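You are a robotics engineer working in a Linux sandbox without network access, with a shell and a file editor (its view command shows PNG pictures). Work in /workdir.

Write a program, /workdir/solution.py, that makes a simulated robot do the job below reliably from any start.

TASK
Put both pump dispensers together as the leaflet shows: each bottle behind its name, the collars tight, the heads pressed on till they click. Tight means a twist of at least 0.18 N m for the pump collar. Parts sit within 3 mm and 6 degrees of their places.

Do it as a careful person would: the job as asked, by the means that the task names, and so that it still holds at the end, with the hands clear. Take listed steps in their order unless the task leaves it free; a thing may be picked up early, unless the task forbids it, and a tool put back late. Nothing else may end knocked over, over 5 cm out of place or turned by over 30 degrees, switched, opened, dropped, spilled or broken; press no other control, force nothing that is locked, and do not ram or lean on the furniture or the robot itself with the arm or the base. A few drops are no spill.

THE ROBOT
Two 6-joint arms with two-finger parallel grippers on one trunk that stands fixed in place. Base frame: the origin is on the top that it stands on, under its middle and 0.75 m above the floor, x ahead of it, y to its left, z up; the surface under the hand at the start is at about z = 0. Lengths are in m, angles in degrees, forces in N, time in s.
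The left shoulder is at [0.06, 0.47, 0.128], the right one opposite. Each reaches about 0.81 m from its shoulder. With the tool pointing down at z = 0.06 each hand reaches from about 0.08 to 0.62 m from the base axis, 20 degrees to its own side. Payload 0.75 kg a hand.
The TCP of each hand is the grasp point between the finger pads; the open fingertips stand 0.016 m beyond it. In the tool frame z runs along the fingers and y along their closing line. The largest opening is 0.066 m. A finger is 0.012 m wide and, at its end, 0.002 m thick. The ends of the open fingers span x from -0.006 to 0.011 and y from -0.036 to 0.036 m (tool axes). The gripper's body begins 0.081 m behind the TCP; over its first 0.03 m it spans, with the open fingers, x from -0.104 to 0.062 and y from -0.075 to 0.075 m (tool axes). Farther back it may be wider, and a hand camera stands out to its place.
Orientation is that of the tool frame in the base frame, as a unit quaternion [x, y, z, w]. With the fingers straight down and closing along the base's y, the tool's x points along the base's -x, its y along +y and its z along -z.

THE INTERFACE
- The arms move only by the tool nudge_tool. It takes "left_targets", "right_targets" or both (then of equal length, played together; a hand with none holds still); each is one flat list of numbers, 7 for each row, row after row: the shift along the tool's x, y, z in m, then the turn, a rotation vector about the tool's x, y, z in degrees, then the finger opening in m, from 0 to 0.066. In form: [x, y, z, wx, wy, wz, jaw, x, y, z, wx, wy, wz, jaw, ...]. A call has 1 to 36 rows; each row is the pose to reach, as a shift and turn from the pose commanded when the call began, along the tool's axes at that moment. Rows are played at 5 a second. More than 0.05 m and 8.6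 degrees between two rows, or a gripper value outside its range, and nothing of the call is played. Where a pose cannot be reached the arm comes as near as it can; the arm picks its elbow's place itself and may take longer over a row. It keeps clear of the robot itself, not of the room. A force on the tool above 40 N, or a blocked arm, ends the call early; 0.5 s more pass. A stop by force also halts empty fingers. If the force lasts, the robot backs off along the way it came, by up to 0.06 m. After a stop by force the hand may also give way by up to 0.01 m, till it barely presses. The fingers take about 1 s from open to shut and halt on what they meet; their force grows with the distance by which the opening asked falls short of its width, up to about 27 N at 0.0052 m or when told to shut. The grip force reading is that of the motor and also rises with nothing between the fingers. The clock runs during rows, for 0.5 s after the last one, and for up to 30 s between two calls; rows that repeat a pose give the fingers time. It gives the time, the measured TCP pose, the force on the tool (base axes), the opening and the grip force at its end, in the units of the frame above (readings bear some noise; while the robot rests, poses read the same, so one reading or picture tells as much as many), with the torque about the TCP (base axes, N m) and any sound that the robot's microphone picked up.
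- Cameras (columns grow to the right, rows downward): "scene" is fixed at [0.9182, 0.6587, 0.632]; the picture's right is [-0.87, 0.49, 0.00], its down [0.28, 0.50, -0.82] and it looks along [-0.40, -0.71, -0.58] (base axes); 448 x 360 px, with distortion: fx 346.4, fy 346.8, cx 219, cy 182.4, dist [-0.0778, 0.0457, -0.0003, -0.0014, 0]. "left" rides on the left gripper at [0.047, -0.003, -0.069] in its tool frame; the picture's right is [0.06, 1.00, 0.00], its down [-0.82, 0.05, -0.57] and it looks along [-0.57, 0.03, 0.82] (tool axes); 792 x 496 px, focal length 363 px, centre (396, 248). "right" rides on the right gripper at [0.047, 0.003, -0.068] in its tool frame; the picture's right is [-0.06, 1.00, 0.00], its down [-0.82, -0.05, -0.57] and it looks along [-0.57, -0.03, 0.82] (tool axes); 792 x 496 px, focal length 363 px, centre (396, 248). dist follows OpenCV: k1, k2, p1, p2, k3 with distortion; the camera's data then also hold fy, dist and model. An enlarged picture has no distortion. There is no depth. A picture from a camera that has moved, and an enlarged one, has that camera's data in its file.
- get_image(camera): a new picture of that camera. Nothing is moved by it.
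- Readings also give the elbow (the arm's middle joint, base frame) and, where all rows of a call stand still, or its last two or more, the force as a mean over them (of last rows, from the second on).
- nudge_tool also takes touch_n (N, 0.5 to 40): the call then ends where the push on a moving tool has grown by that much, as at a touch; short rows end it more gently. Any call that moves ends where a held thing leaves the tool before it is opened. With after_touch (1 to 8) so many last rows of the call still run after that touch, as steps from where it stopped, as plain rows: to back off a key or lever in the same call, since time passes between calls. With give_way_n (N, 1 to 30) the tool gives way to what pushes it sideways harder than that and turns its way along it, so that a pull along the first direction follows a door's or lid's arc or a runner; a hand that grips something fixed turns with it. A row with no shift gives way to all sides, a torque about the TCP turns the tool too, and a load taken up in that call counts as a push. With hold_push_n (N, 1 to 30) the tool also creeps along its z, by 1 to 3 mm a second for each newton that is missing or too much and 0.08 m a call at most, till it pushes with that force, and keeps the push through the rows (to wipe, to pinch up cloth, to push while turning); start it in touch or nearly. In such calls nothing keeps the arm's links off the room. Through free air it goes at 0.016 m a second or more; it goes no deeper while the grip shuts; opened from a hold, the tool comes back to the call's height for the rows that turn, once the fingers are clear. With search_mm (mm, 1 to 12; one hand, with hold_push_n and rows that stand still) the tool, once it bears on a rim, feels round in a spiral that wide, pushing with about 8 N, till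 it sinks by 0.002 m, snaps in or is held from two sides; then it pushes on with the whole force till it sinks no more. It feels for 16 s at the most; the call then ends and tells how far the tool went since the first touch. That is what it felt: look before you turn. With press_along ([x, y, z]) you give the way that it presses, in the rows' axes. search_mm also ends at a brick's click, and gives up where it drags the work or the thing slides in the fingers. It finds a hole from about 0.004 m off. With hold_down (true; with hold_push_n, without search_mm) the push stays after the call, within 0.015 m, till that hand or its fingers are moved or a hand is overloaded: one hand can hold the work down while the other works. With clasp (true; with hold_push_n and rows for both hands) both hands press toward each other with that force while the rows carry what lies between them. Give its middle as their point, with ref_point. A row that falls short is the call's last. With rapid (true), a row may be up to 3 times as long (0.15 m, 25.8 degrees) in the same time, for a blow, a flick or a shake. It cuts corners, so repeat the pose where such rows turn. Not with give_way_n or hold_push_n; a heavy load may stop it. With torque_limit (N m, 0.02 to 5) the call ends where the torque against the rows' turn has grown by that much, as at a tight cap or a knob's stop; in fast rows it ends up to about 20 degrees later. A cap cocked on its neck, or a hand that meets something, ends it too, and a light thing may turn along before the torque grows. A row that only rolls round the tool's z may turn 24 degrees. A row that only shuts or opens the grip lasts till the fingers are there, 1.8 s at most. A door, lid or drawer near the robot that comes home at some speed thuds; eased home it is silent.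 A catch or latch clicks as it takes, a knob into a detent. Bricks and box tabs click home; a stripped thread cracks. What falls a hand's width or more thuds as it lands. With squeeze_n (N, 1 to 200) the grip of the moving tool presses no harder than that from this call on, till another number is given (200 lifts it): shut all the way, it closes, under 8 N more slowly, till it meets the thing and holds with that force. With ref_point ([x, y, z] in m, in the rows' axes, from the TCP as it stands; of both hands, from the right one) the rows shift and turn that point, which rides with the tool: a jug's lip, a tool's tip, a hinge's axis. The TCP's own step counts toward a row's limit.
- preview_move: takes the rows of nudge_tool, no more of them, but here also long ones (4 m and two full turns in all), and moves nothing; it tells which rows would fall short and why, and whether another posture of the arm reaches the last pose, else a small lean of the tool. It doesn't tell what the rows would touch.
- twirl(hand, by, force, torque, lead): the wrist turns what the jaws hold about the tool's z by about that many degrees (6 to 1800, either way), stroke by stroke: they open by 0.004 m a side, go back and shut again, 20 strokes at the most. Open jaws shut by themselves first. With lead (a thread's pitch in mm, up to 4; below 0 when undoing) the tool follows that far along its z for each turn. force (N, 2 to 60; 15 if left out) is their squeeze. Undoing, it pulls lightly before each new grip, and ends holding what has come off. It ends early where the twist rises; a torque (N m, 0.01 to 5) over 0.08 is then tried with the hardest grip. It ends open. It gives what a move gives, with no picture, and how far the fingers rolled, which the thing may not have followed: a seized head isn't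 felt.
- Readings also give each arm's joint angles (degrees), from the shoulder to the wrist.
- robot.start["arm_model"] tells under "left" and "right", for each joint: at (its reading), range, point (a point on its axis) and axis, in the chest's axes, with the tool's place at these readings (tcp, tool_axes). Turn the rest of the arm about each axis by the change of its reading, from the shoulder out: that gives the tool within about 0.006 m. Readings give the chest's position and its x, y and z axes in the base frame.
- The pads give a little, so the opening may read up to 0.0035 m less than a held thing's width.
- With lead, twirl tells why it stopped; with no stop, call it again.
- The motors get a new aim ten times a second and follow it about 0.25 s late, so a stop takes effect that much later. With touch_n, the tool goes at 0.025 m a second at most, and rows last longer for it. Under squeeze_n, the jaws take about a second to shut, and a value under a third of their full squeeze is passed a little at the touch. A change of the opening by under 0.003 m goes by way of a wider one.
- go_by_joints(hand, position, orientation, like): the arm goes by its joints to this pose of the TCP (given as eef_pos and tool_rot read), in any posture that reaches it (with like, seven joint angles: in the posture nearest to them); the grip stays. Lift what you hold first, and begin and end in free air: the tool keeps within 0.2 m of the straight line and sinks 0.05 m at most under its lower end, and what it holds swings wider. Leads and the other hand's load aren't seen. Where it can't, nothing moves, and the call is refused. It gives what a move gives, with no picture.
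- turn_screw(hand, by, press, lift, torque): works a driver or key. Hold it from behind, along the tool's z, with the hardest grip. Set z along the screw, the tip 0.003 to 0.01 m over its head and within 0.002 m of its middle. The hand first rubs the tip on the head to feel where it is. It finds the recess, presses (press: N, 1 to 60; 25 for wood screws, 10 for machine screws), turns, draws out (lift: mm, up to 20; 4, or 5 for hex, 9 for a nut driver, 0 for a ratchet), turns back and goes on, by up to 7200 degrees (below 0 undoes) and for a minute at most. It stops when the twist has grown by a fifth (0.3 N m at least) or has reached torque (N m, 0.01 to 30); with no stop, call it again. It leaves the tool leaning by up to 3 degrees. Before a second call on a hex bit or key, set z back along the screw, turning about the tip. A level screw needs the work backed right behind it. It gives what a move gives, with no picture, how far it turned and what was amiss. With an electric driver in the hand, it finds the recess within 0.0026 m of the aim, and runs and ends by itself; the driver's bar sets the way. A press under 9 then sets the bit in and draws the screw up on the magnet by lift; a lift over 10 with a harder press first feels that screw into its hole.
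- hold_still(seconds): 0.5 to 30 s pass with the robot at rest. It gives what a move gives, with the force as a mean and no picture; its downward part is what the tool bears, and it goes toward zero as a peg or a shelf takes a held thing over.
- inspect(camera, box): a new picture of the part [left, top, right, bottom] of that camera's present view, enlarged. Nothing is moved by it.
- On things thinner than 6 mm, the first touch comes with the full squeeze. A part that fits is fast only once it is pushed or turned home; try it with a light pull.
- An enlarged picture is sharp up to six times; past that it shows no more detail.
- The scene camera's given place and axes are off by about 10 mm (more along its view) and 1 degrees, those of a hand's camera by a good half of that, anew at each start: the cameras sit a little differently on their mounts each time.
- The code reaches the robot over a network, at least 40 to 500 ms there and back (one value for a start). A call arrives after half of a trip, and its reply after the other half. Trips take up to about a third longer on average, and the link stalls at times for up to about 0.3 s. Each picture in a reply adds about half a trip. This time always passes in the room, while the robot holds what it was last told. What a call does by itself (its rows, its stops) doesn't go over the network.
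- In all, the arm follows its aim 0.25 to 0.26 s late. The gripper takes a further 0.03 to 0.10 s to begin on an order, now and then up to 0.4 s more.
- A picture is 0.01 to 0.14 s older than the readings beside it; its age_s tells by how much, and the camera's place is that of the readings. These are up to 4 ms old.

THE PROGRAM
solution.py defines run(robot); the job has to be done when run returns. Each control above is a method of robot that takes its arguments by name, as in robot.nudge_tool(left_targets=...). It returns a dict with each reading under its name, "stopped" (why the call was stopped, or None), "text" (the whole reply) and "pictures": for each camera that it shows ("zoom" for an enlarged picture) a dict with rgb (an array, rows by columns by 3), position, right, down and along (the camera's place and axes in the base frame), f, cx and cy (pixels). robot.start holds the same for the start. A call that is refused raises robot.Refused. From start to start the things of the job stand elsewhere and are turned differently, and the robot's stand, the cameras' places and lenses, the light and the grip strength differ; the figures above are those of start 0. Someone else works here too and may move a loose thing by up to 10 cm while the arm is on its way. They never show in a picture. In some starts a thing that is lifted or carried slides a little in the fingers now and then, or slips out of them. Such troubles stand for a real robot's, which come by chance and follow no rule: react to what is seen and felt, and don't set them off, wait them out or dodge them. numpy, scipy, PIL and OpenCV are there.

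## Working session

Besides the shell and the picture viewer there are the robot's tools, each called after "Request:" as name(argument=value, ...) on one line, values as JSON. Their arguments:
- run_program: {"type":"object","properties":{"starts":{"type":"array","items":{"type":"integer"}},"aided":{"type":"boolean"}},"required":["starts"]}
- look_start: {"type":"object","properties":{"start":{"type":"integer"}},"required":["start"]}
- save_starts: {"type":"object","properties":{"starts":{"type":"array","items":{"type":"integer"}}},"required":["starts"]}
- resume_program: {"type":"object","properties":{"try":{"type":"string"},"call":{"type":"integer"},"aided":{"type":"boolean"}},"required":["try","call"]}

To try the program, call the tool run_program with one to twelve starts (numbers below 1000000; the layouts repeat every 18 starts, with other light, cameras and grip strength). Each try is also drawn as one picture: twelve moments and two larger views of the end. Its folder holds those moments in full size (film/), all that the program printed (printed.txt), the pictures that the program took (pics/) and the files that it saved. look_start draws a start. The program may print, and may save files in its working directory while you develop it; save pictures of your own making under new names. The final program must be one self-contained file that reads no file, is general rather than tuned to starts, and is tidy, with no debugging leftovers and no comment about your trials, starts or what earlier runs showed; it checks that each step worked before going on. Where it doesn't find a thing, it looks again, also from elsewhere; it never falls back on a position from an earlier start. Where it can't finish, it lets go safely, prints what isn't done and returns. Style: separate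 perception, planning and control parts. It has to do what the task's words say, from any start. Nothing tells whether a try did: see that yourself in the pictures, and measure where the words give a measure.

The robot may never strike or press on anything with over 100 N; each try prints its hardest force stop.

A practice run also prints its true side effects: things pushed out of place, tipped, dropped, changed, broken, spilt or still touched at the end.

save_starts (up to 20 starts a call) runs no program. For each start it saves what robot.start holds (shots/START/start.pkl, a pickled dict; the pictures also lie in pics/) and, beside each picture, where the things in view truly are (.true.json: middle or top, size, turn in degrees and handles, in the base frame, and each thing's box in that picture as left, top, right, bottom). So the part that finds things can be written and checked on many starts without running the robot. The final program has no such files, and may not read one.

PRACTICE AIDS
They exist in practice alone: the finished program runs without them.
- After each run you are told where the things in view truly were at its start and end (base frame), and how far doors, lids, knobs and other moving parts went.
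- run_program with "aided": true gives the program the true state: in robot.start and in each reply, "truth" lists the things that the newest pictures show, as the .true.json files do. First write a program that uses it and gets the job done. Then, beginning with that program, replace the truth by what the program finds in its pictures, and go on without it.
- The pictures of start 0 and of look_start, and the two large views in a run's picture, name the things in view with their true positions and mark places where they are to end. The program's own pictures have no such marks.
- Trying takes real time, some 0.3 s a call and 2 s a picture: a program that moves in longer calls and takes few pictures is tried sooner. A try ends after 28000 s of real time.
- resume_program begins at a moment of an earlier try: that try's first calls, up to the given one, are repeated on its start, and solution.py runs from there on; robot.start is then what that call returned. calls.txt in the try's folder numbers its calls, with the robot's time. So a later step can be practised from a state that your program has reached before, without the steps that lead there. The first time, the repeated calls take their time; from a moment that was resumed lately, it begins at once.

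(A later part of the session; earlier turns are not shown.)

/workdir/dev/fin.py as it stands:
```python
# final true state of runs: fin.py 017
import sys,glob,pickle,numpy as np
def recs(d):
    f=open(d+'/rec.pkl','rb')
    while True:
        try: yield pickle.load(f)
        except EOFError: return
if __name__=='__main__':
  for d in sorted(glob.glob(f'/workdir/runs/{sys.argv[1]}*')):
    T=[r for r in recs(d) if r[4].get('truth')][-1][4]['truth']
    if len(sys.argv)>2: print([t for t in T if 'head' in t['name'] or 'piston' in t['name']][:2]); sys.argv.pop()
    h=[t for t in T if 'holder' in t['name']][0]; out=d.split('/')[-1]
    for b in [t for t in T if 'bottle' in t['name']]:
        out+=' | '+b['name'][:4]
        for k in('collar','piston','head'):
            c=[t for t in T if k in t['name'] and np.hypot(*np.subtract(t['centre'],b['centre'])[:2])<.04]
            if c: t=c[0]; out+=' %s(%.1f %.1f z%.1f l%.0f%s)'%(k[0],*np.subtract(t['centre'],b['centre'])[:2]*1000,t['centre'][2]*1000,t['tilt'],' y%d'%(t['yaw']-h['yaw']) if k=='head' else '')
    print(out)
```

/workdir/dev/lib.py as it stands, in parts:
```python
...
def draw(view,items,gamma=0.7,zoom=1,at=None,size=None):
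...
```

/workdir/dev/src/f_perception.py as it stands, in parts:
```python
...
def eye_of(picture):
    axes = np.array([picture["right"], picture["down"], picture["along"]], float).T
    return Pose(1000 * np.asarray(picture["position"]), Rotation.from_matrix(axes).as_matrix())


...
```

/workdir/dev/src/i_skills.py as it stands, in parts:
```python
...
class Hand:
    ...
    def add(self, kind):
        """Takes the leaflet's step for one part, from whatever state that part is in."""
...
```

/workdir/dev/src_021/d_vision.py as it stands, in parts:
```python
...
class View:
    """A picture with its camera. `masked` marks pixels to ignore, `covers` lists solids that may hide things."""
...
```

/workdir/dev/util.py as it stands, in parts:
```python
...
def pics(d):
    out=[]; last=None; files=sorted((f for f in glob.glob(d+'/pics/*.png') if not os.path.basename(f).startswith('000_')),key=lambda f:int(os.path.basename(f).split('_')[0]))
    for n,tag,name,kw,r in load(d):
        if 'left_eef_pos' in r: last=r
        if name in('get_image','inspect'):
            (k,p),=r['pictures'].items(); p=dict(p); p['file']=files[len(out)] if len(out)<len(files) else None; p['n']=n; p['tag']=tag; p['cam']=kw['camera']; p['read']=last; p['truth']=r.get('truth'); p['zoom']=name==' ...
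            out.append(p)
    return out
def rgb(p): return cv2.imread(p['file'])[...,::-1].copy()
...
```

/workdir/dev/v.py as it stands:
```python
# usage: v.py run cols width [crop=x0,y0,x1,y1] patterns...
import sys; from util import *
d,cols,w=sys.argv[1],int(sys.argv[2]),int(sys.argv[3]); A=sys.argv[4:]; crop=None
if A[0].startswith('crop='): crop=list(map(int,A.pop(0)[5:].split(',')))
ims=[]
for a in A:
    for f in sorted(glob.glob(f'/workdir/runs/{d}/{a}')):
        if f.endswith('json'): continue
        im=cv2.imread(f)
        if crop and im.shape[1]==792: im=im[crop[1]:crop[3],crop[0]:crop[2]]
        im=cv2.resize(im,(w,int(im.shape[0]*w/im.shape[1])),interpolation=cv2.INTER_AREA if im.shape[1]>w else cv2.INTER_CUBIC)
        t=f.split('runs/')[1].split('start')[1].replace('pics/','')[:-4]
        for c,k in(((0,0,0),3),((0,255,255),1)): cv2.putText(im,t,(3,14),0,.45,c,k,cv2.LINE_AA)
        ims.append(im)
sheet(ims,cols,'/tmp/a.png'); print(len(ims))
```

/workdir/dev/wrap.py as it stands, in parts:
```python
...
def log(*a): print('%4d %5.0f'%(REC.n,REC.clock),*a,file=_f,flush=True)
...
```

```bash
cd /workdir/runs/022_start58; ls film pics | tr '\n' ' ' | cut -c1-400; echo; ls v019* v020* v021*; cd /workdir/dev; python3 - <<'E'
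import sys; sys.argv=['x']
from fin import recs
import numpy as np
np.set_printoptions(precision=1,suppress=True,linewidth=200)
for n,tag,name,kw,r in recs('/workdir/runs/022_start58'):
    if 190<=n<=206 and 'clock' in r: print(n,name,len(kw.get('left_targets',[]))//7,r['clock'],np.array(r['left_eef_pos'])*1000,r['left_ft_force'],r['left_finger_gap'],r['left_gripper_force'],r['stopped'],[l for l in r['text'].split('\n') if l.startswith('heard')])
E
python3 v.py 022_start58 2 600 'v0191_held*' 'v0205*' 'v0207*' 'v0214*'
```

```text
film: 00_0s.png 01_26s.png 02_47s.png 03_77s.png 04_95s.png 05_124s.png 06_147s.png 07_184s.png 08_216s.png 09_270s.png 10_319s.png 11_376s.png  pics: 000_left.json 000_left.png 000_right.json 000_right.png 000_scene.json 000_scene.png 008_right.json 008_right.png 011_right.json 011_right.png 013_right.json 013_right.png 016_right.json 016_right.png 018_right.json 018_right.png 021_right.json 021_

v0191_guide_seal.jpg
v0191_held_barrel.jpg
v0191_see_holder_holder.jpg
v0205_done_barrel.jpg
v0207_done_barrel.jpg
v0209_done_barrel.jpg
v0209_see_holder_holder.jpg
v0214_see_part_barrel.jpg
v0216_see_part_barrel.jpg
190 nudge_tool 6 281.0 [455.9  47.4 197.5] [10.4, -9.1, 3.1] 0.0302 11.9 None []
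192 nudge_tool 2 282.5 [454.2  48.7 197.3] [-6.0, 4.8, -4.5] 0.0302 11.6 None []
193 nudge_tool 2 283.5 [455.5  47.  198.2] [0.4, -0.1, -0.3] 0.0302 11.9 None []
194 nudge_tool 2 284.4 [456.   46.8 198.2] [6.5, -7.3, 3.2] 0.0302 12.4 None []
195 nudge_tool 2 285.4 [455.5  47.2 197.9] [3.4, -3.2, 1.1] 0.0302 12.3 None []
196 nudge_tool 4 286.8 [456.4  46.7 189.4] [7.7, -7.9, 6.0] 0.0301 11.8 None []
197 nudge_tool 13 290.5 [457.7  45.2 152.9] [-2.7, 1.6, 7.2] 0.0254 12.4 None []
198 nudge_tool 12 293.4 [457.3  45.5 153.2] [7.8, -7.1, 5.6] 0.0254 12.4 None []
199 nudge_tool 13 296.6 [457.1  45.  153.2] [7.9, -8.7, 5.3] 0.0254 12.6 None []
200 nudge_tool 11 299.4 [455.2  47.7 209.9] [-8.7, 9.8, -4.6] 0.0254 12.0 None []
201 nudge_tool 3 300.6 [455.9  47.7 211.8] [3.9, -3.7, 2.3] 0.0425 0.0 None ['heard: thud']
202 nudge_tool 12 303.6 [452.9 287.9 200.9] [7.5, -4.2, 2.4] 0.0425 0.0 None []
203 go_by_joints 0 304.3 [453.  287.7 200.8] [3.2, -1.2, 2.1] 0.0425 0.0 None []
204 nudge_tool 12 307.3 [454.4  47.6 172.7] [2.3, -1.1, 3.2] 0.0661 0.1 None []
206 nudge_tool 8 309.9 [457.4  50.9 177.1] [1.4, -1.9, 3.2] 0.0661 0.0 None []
4
```

View /tmp/a.png

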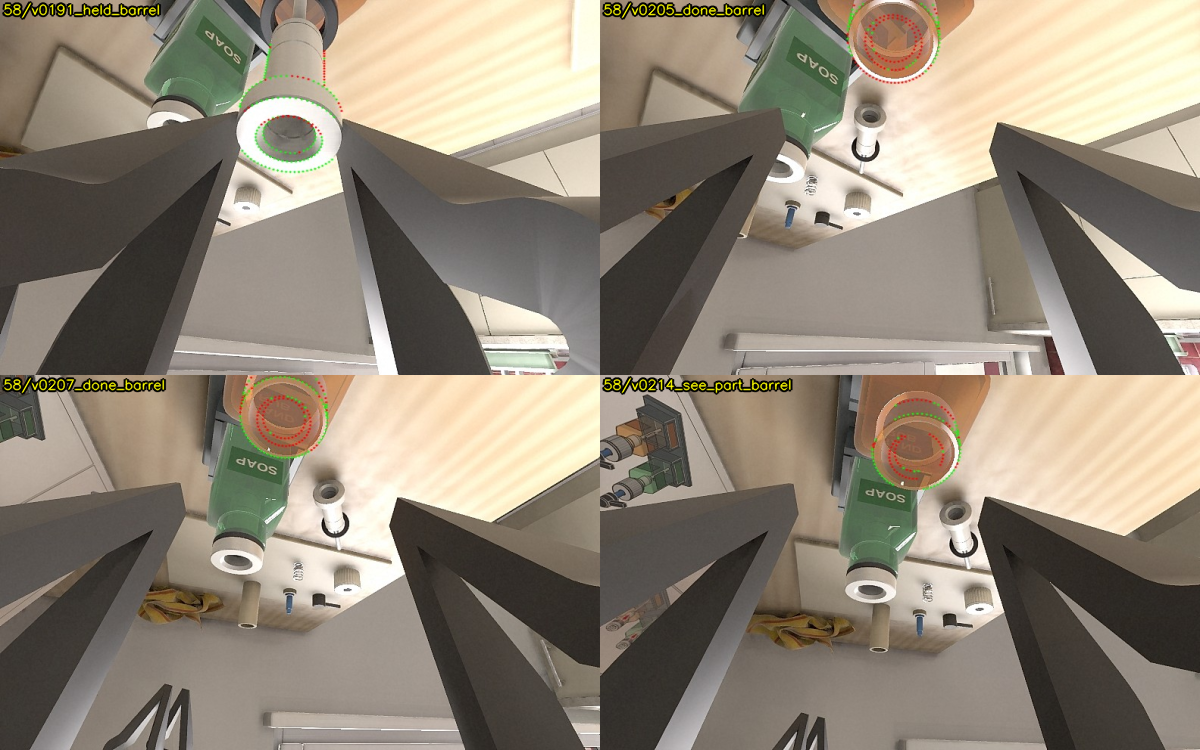

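```bash
cd /workdir/dev; cat > pl.py <<'E'
import sys; pat=sys.argv[1]; sys.argv=['x']
from fin import recs
import glob,numpy as np,collections
np.set_printoptions(precision=2,suppress=True,linewidth=200)
S=collections.defaultdict(list)
for d in sorted(glob.glob(f'/workdir/runs/{pat}_*')):
    A=collections.defaultdict(set); G={}
    for n,tag,name,kw,r in recs(d):
        for s in('left','right'):
            if s+'_targets' in kw:
                g=r[s+'_finger_gap']*1000
                if kw[s+'_targets'][-1]==0: G.setdefault(s,[]).append((n,g))
                elif s in G:
                    x=np.array(G.pop(s))
                    if np.ptp(x[:,1])>.55 and len(x)>6 and x[:,1].max()<45 and not 38.8<x[-1,1]<40 and x[0,1]>8: print(d[-11:],s[0],int(x[0,0]),x[:,1][np.r_[True,np.abs(np.diff(x[:,1]))>.15]])
        T=r.get('truth') or []
        for b in [t for t in T if 'bottle' in t['name'] and .0635<t['centre'][2]<.065]:
            h=[t for t in T if 'holder' in t['name']]
            if not h: continue
            a=np.radians(h[0]['yaw']-90); R=np.array([[np.cos(a),np.sin(a)],[-np.sin(a),np.cos(a)]])
            near={t['name'].split()[1]:t for t in T if np.hypot(*np.subtract(t['centre'],b['centre'])[:2])<.025}
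            o=lambda k:tuple((R@np.subtract(near[k]['centre'],b['centre'])[:2]*1000).round(1))
            for k,z in(('seal',.115),('barrel',.076),('collar',.119)):
                if k in near and abs(near[k]['centre'][2]-z)<.0006: A[k,b['name'][:4]].add(o(k))
            if 'head' in near and 'piston' in near and near['head']['centre'][2]<.165: 
                l=near['piston']['tilt']; A['ph',l//2*2,o('head')[0]>15].add(o('piston')+o('head'))
    for k,v in A.items(): S[k].append(np.mean(list(v),0))
for k in sorted(S,key=str): print(k,len(S[k]),np.mean(S[k],0),np.std(S[k],0))
E
python3 pl.py '02[012]'
```

```text
020_start19 l 187 [30.4 29.6]
020_start20 l 210 [30.8 30.1]
020_start25 l 171 [30.8 30.5 30.2]
020_start32 l 198 [31.4 31.  30.4]
020_start34 l 287 [13.9 13.3]
021_start33 l 697 [23.4 24.6]
021_start33 r 801 [23.7 24.6]
021_start39 l 46 [12.1  6.8  7.   6.8]
021_start39 l 191 [30.8 29.9]
021_start39 l 642 [23.6 24.7]
021_start39 l 889 [23.6 24.7]
021_start40 r 658 [23.8 24.5]
021_start42 l 704 [23.7 23.4 23.7 24.6]
021_start44 l 174 [30.1 29.8 29.5]
021_start44 r 713 [23.6 24.6]
021_start44 r 755 [23.6 24.6]
021_start44 l 947 [23.6 23.4 23.6 23.4 23.6 23.4 24.4]
021_start46 l 805 [23.7 24.6]
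021_start48 l 195 [30.8 30. ]
021_start48 l 636 [23.6 24.8]
021_start48 l 766 [24.  24.8]
021_start49 r 641 [23.4 24.4]
021_start49 l 667 [23.9 24.7]
021_start49 r 772 [23.4 24.4]
021_start50 r 662 [23.8 24.6]
021_start50 l 853 [23.5 24.6]
021_start52 l 618 [23.5 24.5]
021_start53 r 580 [23.8 24.7]
022_start54 l 193 [31.1 30. ]
022_start58 l 184 [30.4 30.2 25.4]
022_start60 l 194 [30.3 30.  26.6]
022_start64 l 192 [30.8 29.8]
('barrel', 'hand') 34 [0.08 0.16] [0.6  0.48]
('barrel', 'soap') 35 [-0.3   0.02] [0.47 0.51]
('collar', 'hand') 33 [-0.09 -0.05] [0.25 0.23]
('collar', 'soap') 33 [-0.13 -0.02] [0.23 0.29]
('ph', 0, np.False_) 20 [-0.7  -0.01 14.71 -0.11] [0.39 0.41 0.41 0.52]
('ph', 0, np.True_) 26 [ 0.3  -0.11 16.02 -0.26] [0.48 0.51 0.35 0.55]
('ph', 10, np.True_) 1 [ 2.    1.   20.6   4.65] [0. 0. 0. 0.]
('ph', 2, np.False_) 28 [-0.69 -0.19 14.36 -0.36] [0.43 0.44 0.41 0.81]
('ph', 2, np.True_) 31 [ 0.42 -0.04 16.46 -0.  ] [0.35 0.46 0.5  0.85]
('ph', 4, np.False_) 17 [-0.81 -0.28 13.43 -0.52] [0.47 0.45 0.63 0.84]
('ph', 4, np.True_) 19 [ 0.83 -0.06 17.92  0.16] [0.55 0.52 0.82 1.27]
('ph', 6, np.False_) 3 [-1.   -0.37 12.33 -0.17] [0.   0.45 0.47 0.46]
('ph', 6, np.True_) 21 [ 1.21 -0.04 19.01  0.17] [0.41 0.88 0.76 2.3 ]
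('ph', 8, np.True_) 16 [ 1.39 -0.07 19.52 -0.25] [0.32 1.03 1.01 2.83]
('seal', 'hand') 35 [0.05 0.05] [0.47 0.42]
('seal', 'soap') 35 [-0.19 -0.08] [0.4  0.38]
```

```bash
cd /workdir/dev; python3 - <<'E'
from lib import *
Q={p['n']:p for p in pics('/workdir/runs/022_start58')}
ims=[]
for n in (187,189,191):
    p=Q[n]; ims.append(cv2.resize(rgb(p)[0:230,310:480,::-1],None,fx=2.6,fy=2.6,interpolation=cv2.INTER_CUBIC))
print([ (n,Q[n].get('cam')) for n in Q if n>226])
for n in [n for n in Q if n>236][:1]:
    p=Q[n]; v=View(dict(p,rgb=rgb(p)),eye_of(p)); ims.append(draw(v,[],1,3,np.array([568,-111,16.]),(442,598)))
cv2.imwrite('/tmp/a.png',np.hstack(ims))
E
python3 - <<'E'
import sys; sys.argv=['x']; sys.path.insert(0,'/workdir/dev')
from fin import recs
import numpy as np
np.set_printoptions(precision=1,suppress=True,linewidth=200)
for d,a in(('020_start19',187),('020_start20',210),('020_start32',198),('021_start39',191),('021_start48',195),('022_start54',193),('022_start60',194),('022_start64',192)):
    o=[]
    for n,tag,name,kw,r in recs('/workdir/runs/'+d):
        if n>a+4 and 'left_targets' in kw:
            if kw['left_targets'][-1]>0: break
            o.append('z%.0f g%.1f F%.0f'%(r['left_eef_pos'][2]*1000,r['left_finger_gap']*1000,r['left_ft_force'][2]))
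    print(d,' | '.join(o[-5:]))
E
```

```text
[(230, 'left'), (234, 'left'), (236, 'right'), (244, 'right'), (247, 'scene')]
020_start19 z197 g30.4 F-0 | z197 g30.4 F0 | z196 g30.4 F2 | z187 g30.4 F4 | z143 g29.6 F2
020_start20 z195 g30.1 F3 | z195 g30.1 F3 | z194 g30.1 F1 | z185 g30.1 F3 | z141 g30.1 F4
020_start32 z196 g31.0 F0 | z196 g31.0 F-2 | z197 g31.0 F-1 | z186 g31.0 F2 | z142 g30.4 F2
021_start39 z198 g30.8 F3 | z196 g30.8 F1 | z193 g30.8 F-2 | z186 g30.8 F2 | z142 g29.9 F2
021_start48 z196 g30.0 F4 | z195 g30.0 F1 | z186 g30.0 F3 | z142 g30.0 F3
022_start54 z191 g31.1 F2 | z190 g31.1 F-1 | z180 g31.1 F3 | z159 g30.0 F17 | z136 g30.0 F9
022_start60 z191 g30.0 F-3 | z192 g30.0 F-2 | z185 g30.0 F3 | z147 g26.6 F4 | z141 g26.6 F2
022_start64 z199 g29.8 F0 | z199 g29.8 F2 | z199 g29.8 F-0 | z189 g29.8 F2 | z145 g29.8 F3
```

View /tmp/a.png

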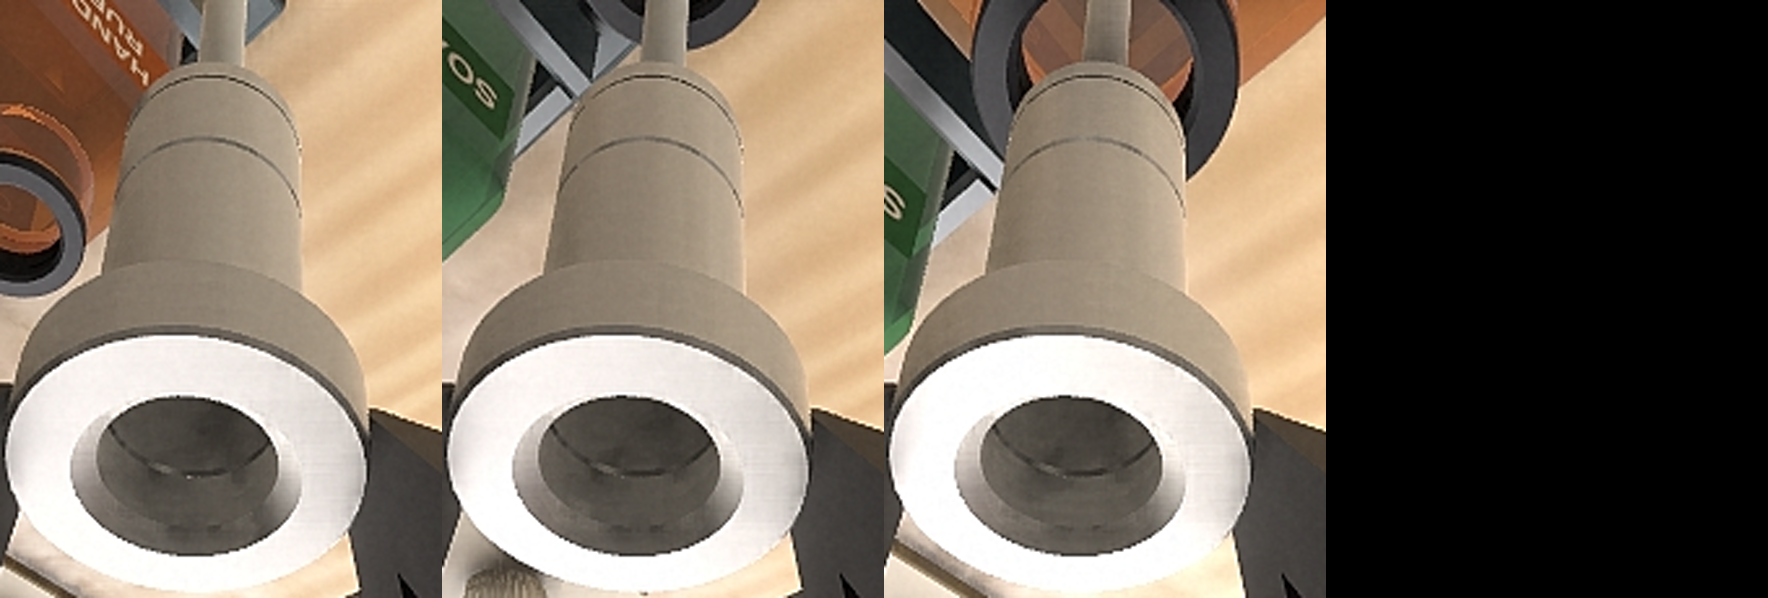

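```bash
cd /workdir/dev; cat > lw.py <<'E'
import glob,re,sys,numpy as np,collections
np.set_printoptions(precision=1,suppress=True,linewidth=200)
S=collections.defaultdict(list)
for f in glob.glob(f'/workdir/runs/{sys.argv[1]}*/log.txt'):
    for l in open(f):
        m=re.search(r'plan_grip (\w+) (\w+)',l)
        if m: k=(m[2],m[1][0])
        m=re.search(r' lower ([\d.]+) \w+ \[(.*)\]',l)
        if m: S[k[0],round(float(m[1])),k[1]].append(np.array(m[2].split(),float))
for k in sorted(S): print(*k,len(S[k]),np.mean(S[k],0),np.std(S[k],0)[:5])
E
python3 lw.py '02[012]'; python3 stats.py 022 stl 2>&1 | tail -22 | cut -c1-200; grep -h "TROUBLE" /workdir/runs/022_start{5[4-79],6?}/log.txt | grep -v torque | cut -c12-90 | sort | uniq -c
```

```text
ball 52 l 33 [-0.2  0.3 -0.5  0.1  0.1  0.1] [0.8 0.8 1.5 0.2 0.2]
ball 52 r 34 [ 0.  -0.2 -0.3 -0.1  0.  -0. ] [0.5 0.8 1.2 0.2 0.2]
barrel 0 l 34 [-0.5  0.4 -0.4  0.1  0.1  0. ] [0.8 0.9 1.2 0.2 0.2]
barrel 0 r 35 [-0.4 -0.3 -0.4 -0.1  0.1 -0. ] [0.8 0.8 1.  0.2 0.2]
barrel 45 l 35 [-0.4  0.2  0.   0.   0.   0.1] [0.9 0.9 1.1 0.2 0.2]
barrel 45 r 35 [-0.2  0.1 -0.2 -0.   0.1 -0. ] [0.9 0.9 1.3 0.2 0.2]
bottle 0 l 35 [-0.1  0.3 -0.2  0.1  0.   0.1] [0.8 0.7 1.1 0.1 0.2]
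bottle 0 r 35 [ 0.2 -0.1 -0.2 -0.  -0.  -0.1] [0.7 0.7 0.7 0.1 0.1]
bottle 19 l 35 [0.1 0.1 0.7 0.  0.  0.1] [0.9 0.6 1.4 0.1 0.2]
bottle 19 r 35 [ 0.6  0.1  0.8  0.  -0.  -0.1] [0.8 0.7 1.1 0.2 0.2]
collar 9 l 33 [-0.4  0.7 -0.7  0.1  0.2  0.1] [0.9 0.7 1.1 0.2 0.2]
collar 9 r 33 [-0.4 -0.5 -0.5 -0.1  0.1  0. ] [0.7 0.9 1.  0.2 0.2]
collar 25 l 33 [-0.3  0.4  0.3  0.1  0.1  0. ] [0.8 0.8 1.6 0.2 0.2]
collar 25 r 35 [ 0.1 -0.4 -0.  -0.1  0.1 -0. ] [0.5 0.8 1.9 0.2 0.2]
collar 44 l 11 [-0.5  0.2  0.4 -0.   0.1  0. ] [1.4 0.9 1.7 0.3 0.2]
collar 44 r 11 [-0.2 -0.6 -0.4 -0.2  0.   0. ] [0.7 0.8 0.9 0.2 0.1]
head 5 l 33 [-0.3  0.4 -1.9  0.2  0.1  0.1] [0.6 0.9 0.9 0.2 0.1]
head 5 r 33 [-0.1 -0.3 -1.9 -0.2  0.1 -0. ] [0.7 0.7 0.9 0.2 0.2]
piston 1 l 33 [-0.3  0.2 -0.2  0.   0.   0. ] [0.7 0.6 1.4 0.2 0.1]
piston 1 r 33 [-0.3 -0.3 -0.5 -0.   0.1 -0. ] [0.6 0.6 1.2 0.2 0.1]
piston 6 l 33 [-0.2  0.3 -0.6  0.1  0.   0. ] [0.6 0.6 1.7 0.2 0.2]
piston 6 r 33 [-0.2 -0.4 -1.3 -0.1  0.1 -0. ] [0.5 0.5 1.3 0.2 0.2]
seal 0 l 35 [-0.4  0.3 -1.4  0.2  0.2  0. ] [0.8 0.8 1.3 0.2 0.2]
seal 0 r 35 [-0.4 -0.3 -1.2 -0.2  0.2  0. ] [0.5 0.6 1.1 0.2 0.2]
spring 26 l 33 [-0.3  0.2 -0.3  0.1  0.  -0. ] [0.6 0.6 1.5 0.2 0.2]
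spring 26 r 33 [ 0.1 -0.1  0.1 -0.1  0.   0. ] [0.6 0.6 1.2 0.2 0.1]
spring 31 l 33 [-0.1 -0.1  0.8 -0.1 -0.   0. ] [0.6 0.8 1.7 0.2 0.2]
spring 31 r 33 [ 0.1  0.   0.1 -0.   0.  -0. ] [0.8 0.6 1.6 0.1 0.2]
_start58 227   338 see_held held barrel [443.1 110.7 z132.3 y34.5 l19.2] sc 0.35 n 163 TRUE(458 -44 z22..129 y-151 l0) at [ 7.04  0.   13.3 ] gap 31.7
_start59 317   494 see_held held piston [441.1 40.4 z145.0 y-14.7 l1.6] sc 0.65 n 168 TRUE(435 43 z148..192 y-192 l1) at [ 1.43 -0.26 18.78] gap 10.1
_start60 264   402 see_held held spring [443.5 -50.9 z148.1 y-98.4 l0.6] sc 0.63 n 165 TRUE(441 -50 z149..175 y-156 l1) at [ 3.96 -0.01 16.88] gap 13.3
_start64 196   366 see_held held barrel [444.3 116.4 z132.9 y-24.7 l0.3] sc 0.70 n 183 TRUE(443 115 z133..240 y-213 l1) at [ 4.55 -0.   17.66] gap 29.8
_start65 253   377 see_held held ball [435.5 43.5 z146.7 y-10.1 l0.2] sc 0.57 n 25 TRUE(433 46 z151..164 y-190 l3) at [ 0.96  0.21 17.91] gap 10.6
done barrel 27 sc 0.28 0.77 0.86 n 79 182 | done bottle 24 sc 0.60 0.76 0.82 n 165 186 | done collar 301 sc 0.50 0.64 0.79 n 137 168 | done head 194 sc 0.68 0.79 0.87 n 203 218 | done piston 22 sc 0.5
grip_holder [(0, 21), (1, 1), (13, 1)]
reach_for [(0, 21), (1, 54), (2, 55), (3, 30), (4, 10), (5, 6), (6, 3), (7, 2), (8, 1), (9, 1), (11, 1), (12, 1)]
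line_up [(0, 27), (1, 34), (2, 40), (3, 28), (4, 14), (5, 23), (6, 16), (7, 6), (8, 4), (9, 4), (10, 4), (11, 3), (22, 1)]
prop_spring [(1, 5), (2, 4), (3, 3), (4, 2), (14, 8)]
tighten [(0, 89), (1, 93), (2, 44), (3, 17), (13, 14)]
press_on [(0, 5), (1, 2), (2, 3), (3, 1), (4, 1), (6, 2), (7, 2), (8, 3), (9, 1), (10, 1), (12, 1)]
rock [(0, 17), (1, 12), (2, 12), (3, 11), (4, 2), (5, 8), (6, 2), (16, 16)]
take_fitted_head [(0, 12), (1, 27), (2, 10), (3, 8), (13, 1)]
bottle 19 24 lat max 1.6 z -3.3..2.9 fail 0 stir 4 | bottle 0.5 24 lat max 2.7 z -2.7..0.9 fail 0 stir 0 | seal 0.5 24 lat max 2.5 z -3.5..0.4 fail 0 stir 2 | barrel 45 24 lat max 2.6 z -2.7..1.6 fail
      1 TROUBLE a move was stopped (stopped in row 2 (right hand): the held thing left 
      1 TROUBLE a move was stopped (stopped in row 9 (right hand): the held thing left 
      3 TROUBLE the holder has moved
```

```bash
cd /workdir/runs; grep -B3 -A9 "TROUBLE.*held thing left" 022_start*/log.txt | cut -c10-180 | sed 's#/log.txt##'; grep -B1 -A3 "TROUBLE the holder has" 022_start6*/log.txt | cut -c10-170| sed 's#/log.txt##'
```

```text
55-  72   130 locate see_part bottle [438.8 -316.4 z7.6 y-4.4 l0.5] sc 0.53 n 233 TRUE(435 -316 z8..112 y-4 l0) 
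55-  75   134 settle reach_for 3  [-0.27 -0.04  0.73  0.19 -0.34  0.17]
55-  78   140    >> ['stopped in row 9 (right hand): the held thing left the tool; the commanded pose is now the measured one'] stopped in row 9 (right hand): the 
55:  79   141 TROUBLE a move was stopped (stopped in row 9 (right hand): the held thing left the tool; the commanded pose is now the measured one)
55-  84   148 locate see_part bottle [446.8 -153.5 z53.6 y-11.6 l0.4] sc 0.09 n 272 TRUE(434 -263 z8..112 y2 l0) 
55-  86   151 locate search_part bottle [435.8 -263.6 z7.0 y1.3 l0.6] sc 0.81 n 217 TRUE(434 -263 z8..112 y2 l0) 1.7s
55-  88   155 locate see_part bottle [436.4 -262.5 z7.3 y1.1 l0.7] sc 0.61 n 286 TRUE(434 -263 z8..112 y2 l0) 
55-  90   158 locate see_part bottle [436.4 -262.5 z7.0 y1.1 l0.7] sc 0.61 n 286 TRUE(434 -263 z8..112 y2 l0) 
55-  90   158 plan_grip right bottle tilt 22 swerve -0 
55-  92   161 locate see_part bottle [436.1 -262.8 z7.7 y1.9 l0.5] sc 0.70 n 169 TRUE(434 -263 z8..112 y2 l0) 
55-  94   164 locate see_part bottle [436.3 -262.9 z7.7 y1.4 l0.4] sc 0.71 n 232 TRUE(434 -263 z8..112 y2 l0) 
55-  96   167 settle reach_for 2  [ 0.64 -0.39 -0.18  0.17 -0.43 -0.16]
55- 100   172 see_held held bottle [441.0 -128.6 z46.2 y0.2 l0.5] sc 0.76 n 195 TRUE(438 -128 z46..151 y1 l1) at [ 2.43  0.01 13.65] gap 32.2 

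62-  68   125 locate see_part bottle [456.0 -320.1 z7.6 y1.7 l1.4] sc 0.41 n 278 TRUE(452 -320 z8..112 y0 l0) 
62-  68   125 settle reach_for 0  [-0.69  0.1  -0.8   0.01 -0.05  0.18]
62-  71   130    >> ['stopped in row 2 (right hand): the held thing left the tool; the commanded pose is now the measured one'] stopped in row 2 (right hand): the 
62:  72   131 TROUBLE a move was stopped (stopped in row 2 (right hand): the held thing left the tool; the commanded pose is now the measured one)
62-  77   137 locate see_part bottle [451.5 -326.5 z29.7 y4.9 l3.3] sc 0.35 n 225 TRUE(451 -321 z8..112 y5 l0) 
62-  79   140 locate search_part bottle [454.3 -322.0 z5.3 y95.5 l1.0] sc 0.61 n 283 TRUE(451 -321 z8..112 y5 l0) 1.7s
62-  81   144 locate see_part bottle [454.6 -321.8 z4.6 y95.3 l0.6] sc 0.54 n 285 TRUE(451 -321 z8..112 y5 l0) 
62-  83   147 locate see_part bottle [454.0 -322.0 z7.0 y95.2 l2.5] sc 0.56 n 288 TRUE(451 -321 z8..112 y5 l0) 
62-  83   147 plan_grip right bottle tilt 22 swerve -0 
62-  85   150 locate see_part bottle [454.8 -322.3 z7.9 y95.2 l0.9] sc 0.62 n 221 TRUE(451 -321 z8..112 y5 l0) 
62-  87   153 locate see_part bottle [454.3 -322.1 z8.0 y95.2 l0.0] sc 0.68 n 310 TRUE(451 -321 z8..112 y5 l0) 
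62-  88   155 settle reach_for 1  [ 0.23  0.29 -0.33 -0.25 -0.01  0.15]
62-  92   161 see_held held bottle [433.3 -129.1 z45.4 y84.0 l0.8] sc 0.69 n 245 TRUE(431 -129 z45..150 y-6 l1) at [ 3.63 -0.   13.65] gap 31.4 0.6s
60-  43    74 locate see_holder holder (414.5 4.0 -0.5 y36.7 l1.0) sc 0.27 n 320 TRUE(408 -43 z0..38 y37 l0) 
60:  43    74 TROUBLE the holder has moved
60-  48    83 search_holder (398.5 -69.0 0.0 y35.8 l0.0)TRUE(397 -68 z0..38 y36 l0) 2.6s
60-  50    88 search_holder (397.9 -68.8 0.0 y36.0 l0.0)TRUE(397 -68 z0..38 y36 l0) 2.5s
60-  52    94 plan_slide right [-29.1 -45.8  29. ] tilt 20 w 7 share 1.0 from (397.9 -68.8 0.0 y36.0 l0.0) to (445.0 -5.0 0.0 y0.0 l0.0) 2.1s

64-  51    97 locate see_holder holder (451.3 -12.5 -0.0 y-9.9 l3.3) sc 0.36 n 298 TRUE(451 -13 z0..38 y-14 l0) 
64:  51    97 TROUBLE the holder has moved
64-  56   108 search_holder (452.6 -13.8 0.0 y-13.6 l0.0)TRUE(451 -13 z0..38 y-14 l0) 2.5s
64-  58   114 search_holder (452.6 -14.0 0.0 y-13.6 l0.0)TRUE(451 -13 z0..38 y-14 l0) 3.3s
64-  60   122 plan_slide right [ 29.1 -45.8  29. ] tilt 26 w 7 share 1.0 from (452.6 -14.0 0.0 y-13.6 l0.0) to (445.0 -5.0 0.0 y0.0 l0.0) 3.0s

65-  43    71 locate see_holder holder (513.5 -47.9 0.7 y-5.3 l0.5) sc 0.19 n 333 TRUE(578 -49 z0..38 y0 l0) 
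65:  43    71 TROUBLE the holder has moved
65-  48    81 search_holder (576.8 -50.0 0.0 y0.2 l0.0)TRUE(578 -49 z0..38 y0 l0) 2.6s
65-  50    85 search_holder (576.7 -50.0 0.0 y0.2 l0.0)TRUE(578 -49 z0..38 y0 l0) 3.3s
65-  52    92 plan_slide right [-29.1 -45.8  29. ] tilt 44 w 7 share 1.0 from (576.7 -50.0 0.0 y0.2 l0.0) to (445.0 -5.0 0.0 y0.0 l0.0) 1.1s
```

```bash
cd /workdir/runs; for f in $(grep -l "held thing left" */log.txt); do echo $f $(grep -B14 -m1 "held thing left" $f | grep -o "bottle\|seal\|barrel\|ball\|spring\|piston\|collar\|head" | tail -1) $(grep  ">>.*held thing left" $f | cut -c1-62); done; cd ../dev; cat > sl.py <<'E'
import glob,re,sys,numpy as np
for f in sorted(glob.glob('/workdir/runs/0[12]*/log.txt')):
    o=[];last=None
    for l in open(f):
        m=re.search(r'see_held held (\w+).* at \[(.*)\]',l)
        if m:
            z=float(m[2].split()[2])
            if z>15.6 and m[1]!=last and m[1]!='head': o.append('%s@%s %.0f'%(m[1],l.split()[1],z)); last=m[1]
    if o: print(f.split('/')[3],*o,sep=' | ')
E
python3 sl.py; python3 - <<'E'
import sys; sys.argv=['x']
from fin import recs
import glob,numpy as np
for d in sorted(glob.glob('/workdir/runs/022*'))[:6]:
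    o={}
    for n,tag,name,kw,r in recs(d):
        if n>620: break
        for t in r.get('truth') or []:
            if 'barrel' in t['name'] and abs(t['centre'][2]-.076)<.002 and abs(t['centre'][1])<.1:
                L=o.setdefault(t['centre'][1]>0,[]); e=int(t['yaw'])
                if not L or abs(L[-1][1]-e)>2: L.append((n,e))
    print(d[-2:],list(o.values()))
E
```

```text
016_start0/log.txt bottle 100 165 >> ['heard: thud', 'stopped in row 10 (left hand
017_start12/log.txt spring 256 416 >> ['stopped in row 1 (right hand): the held thi
017_start8/log.txt head 624 1021 >> ['stopped in row 7 (right hand): the held thi
022_start55/log.txt bottle 78 140 >> ['stopped in row 9 (right hand): the held thi
022_start62/log.txt bottle 71 130 >> ['stopped in row 2 (right hand): the held thi
015_start14 | bottle@284 16
017_start5 | bottle@166 16
017_start6 | bottle@156 18
020_start35 | barrel@321 17
021_start29 | ball@410 20
021_start52 | piston@464 16
022_start59 | piston@494 19
022_start60 | spring@402 17
022_start64 | barrel@366 18
022_start65 | ball@377 18 | spring@401 16
54 [[(185, -61)], [(212, -120), (307, -123)]]
55 [[(203, -67)], [(230, -116), (323, -120), (454, -123)]]
56 [[(171, -51)], [(194, -122), (467, -125)]]
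57 [[(183, -58)], [(204, -126), (334, -130), (476, -134)]]
58 [[(176, -61)]]
59 [[(173, -56)], [(199, -104)]]
```

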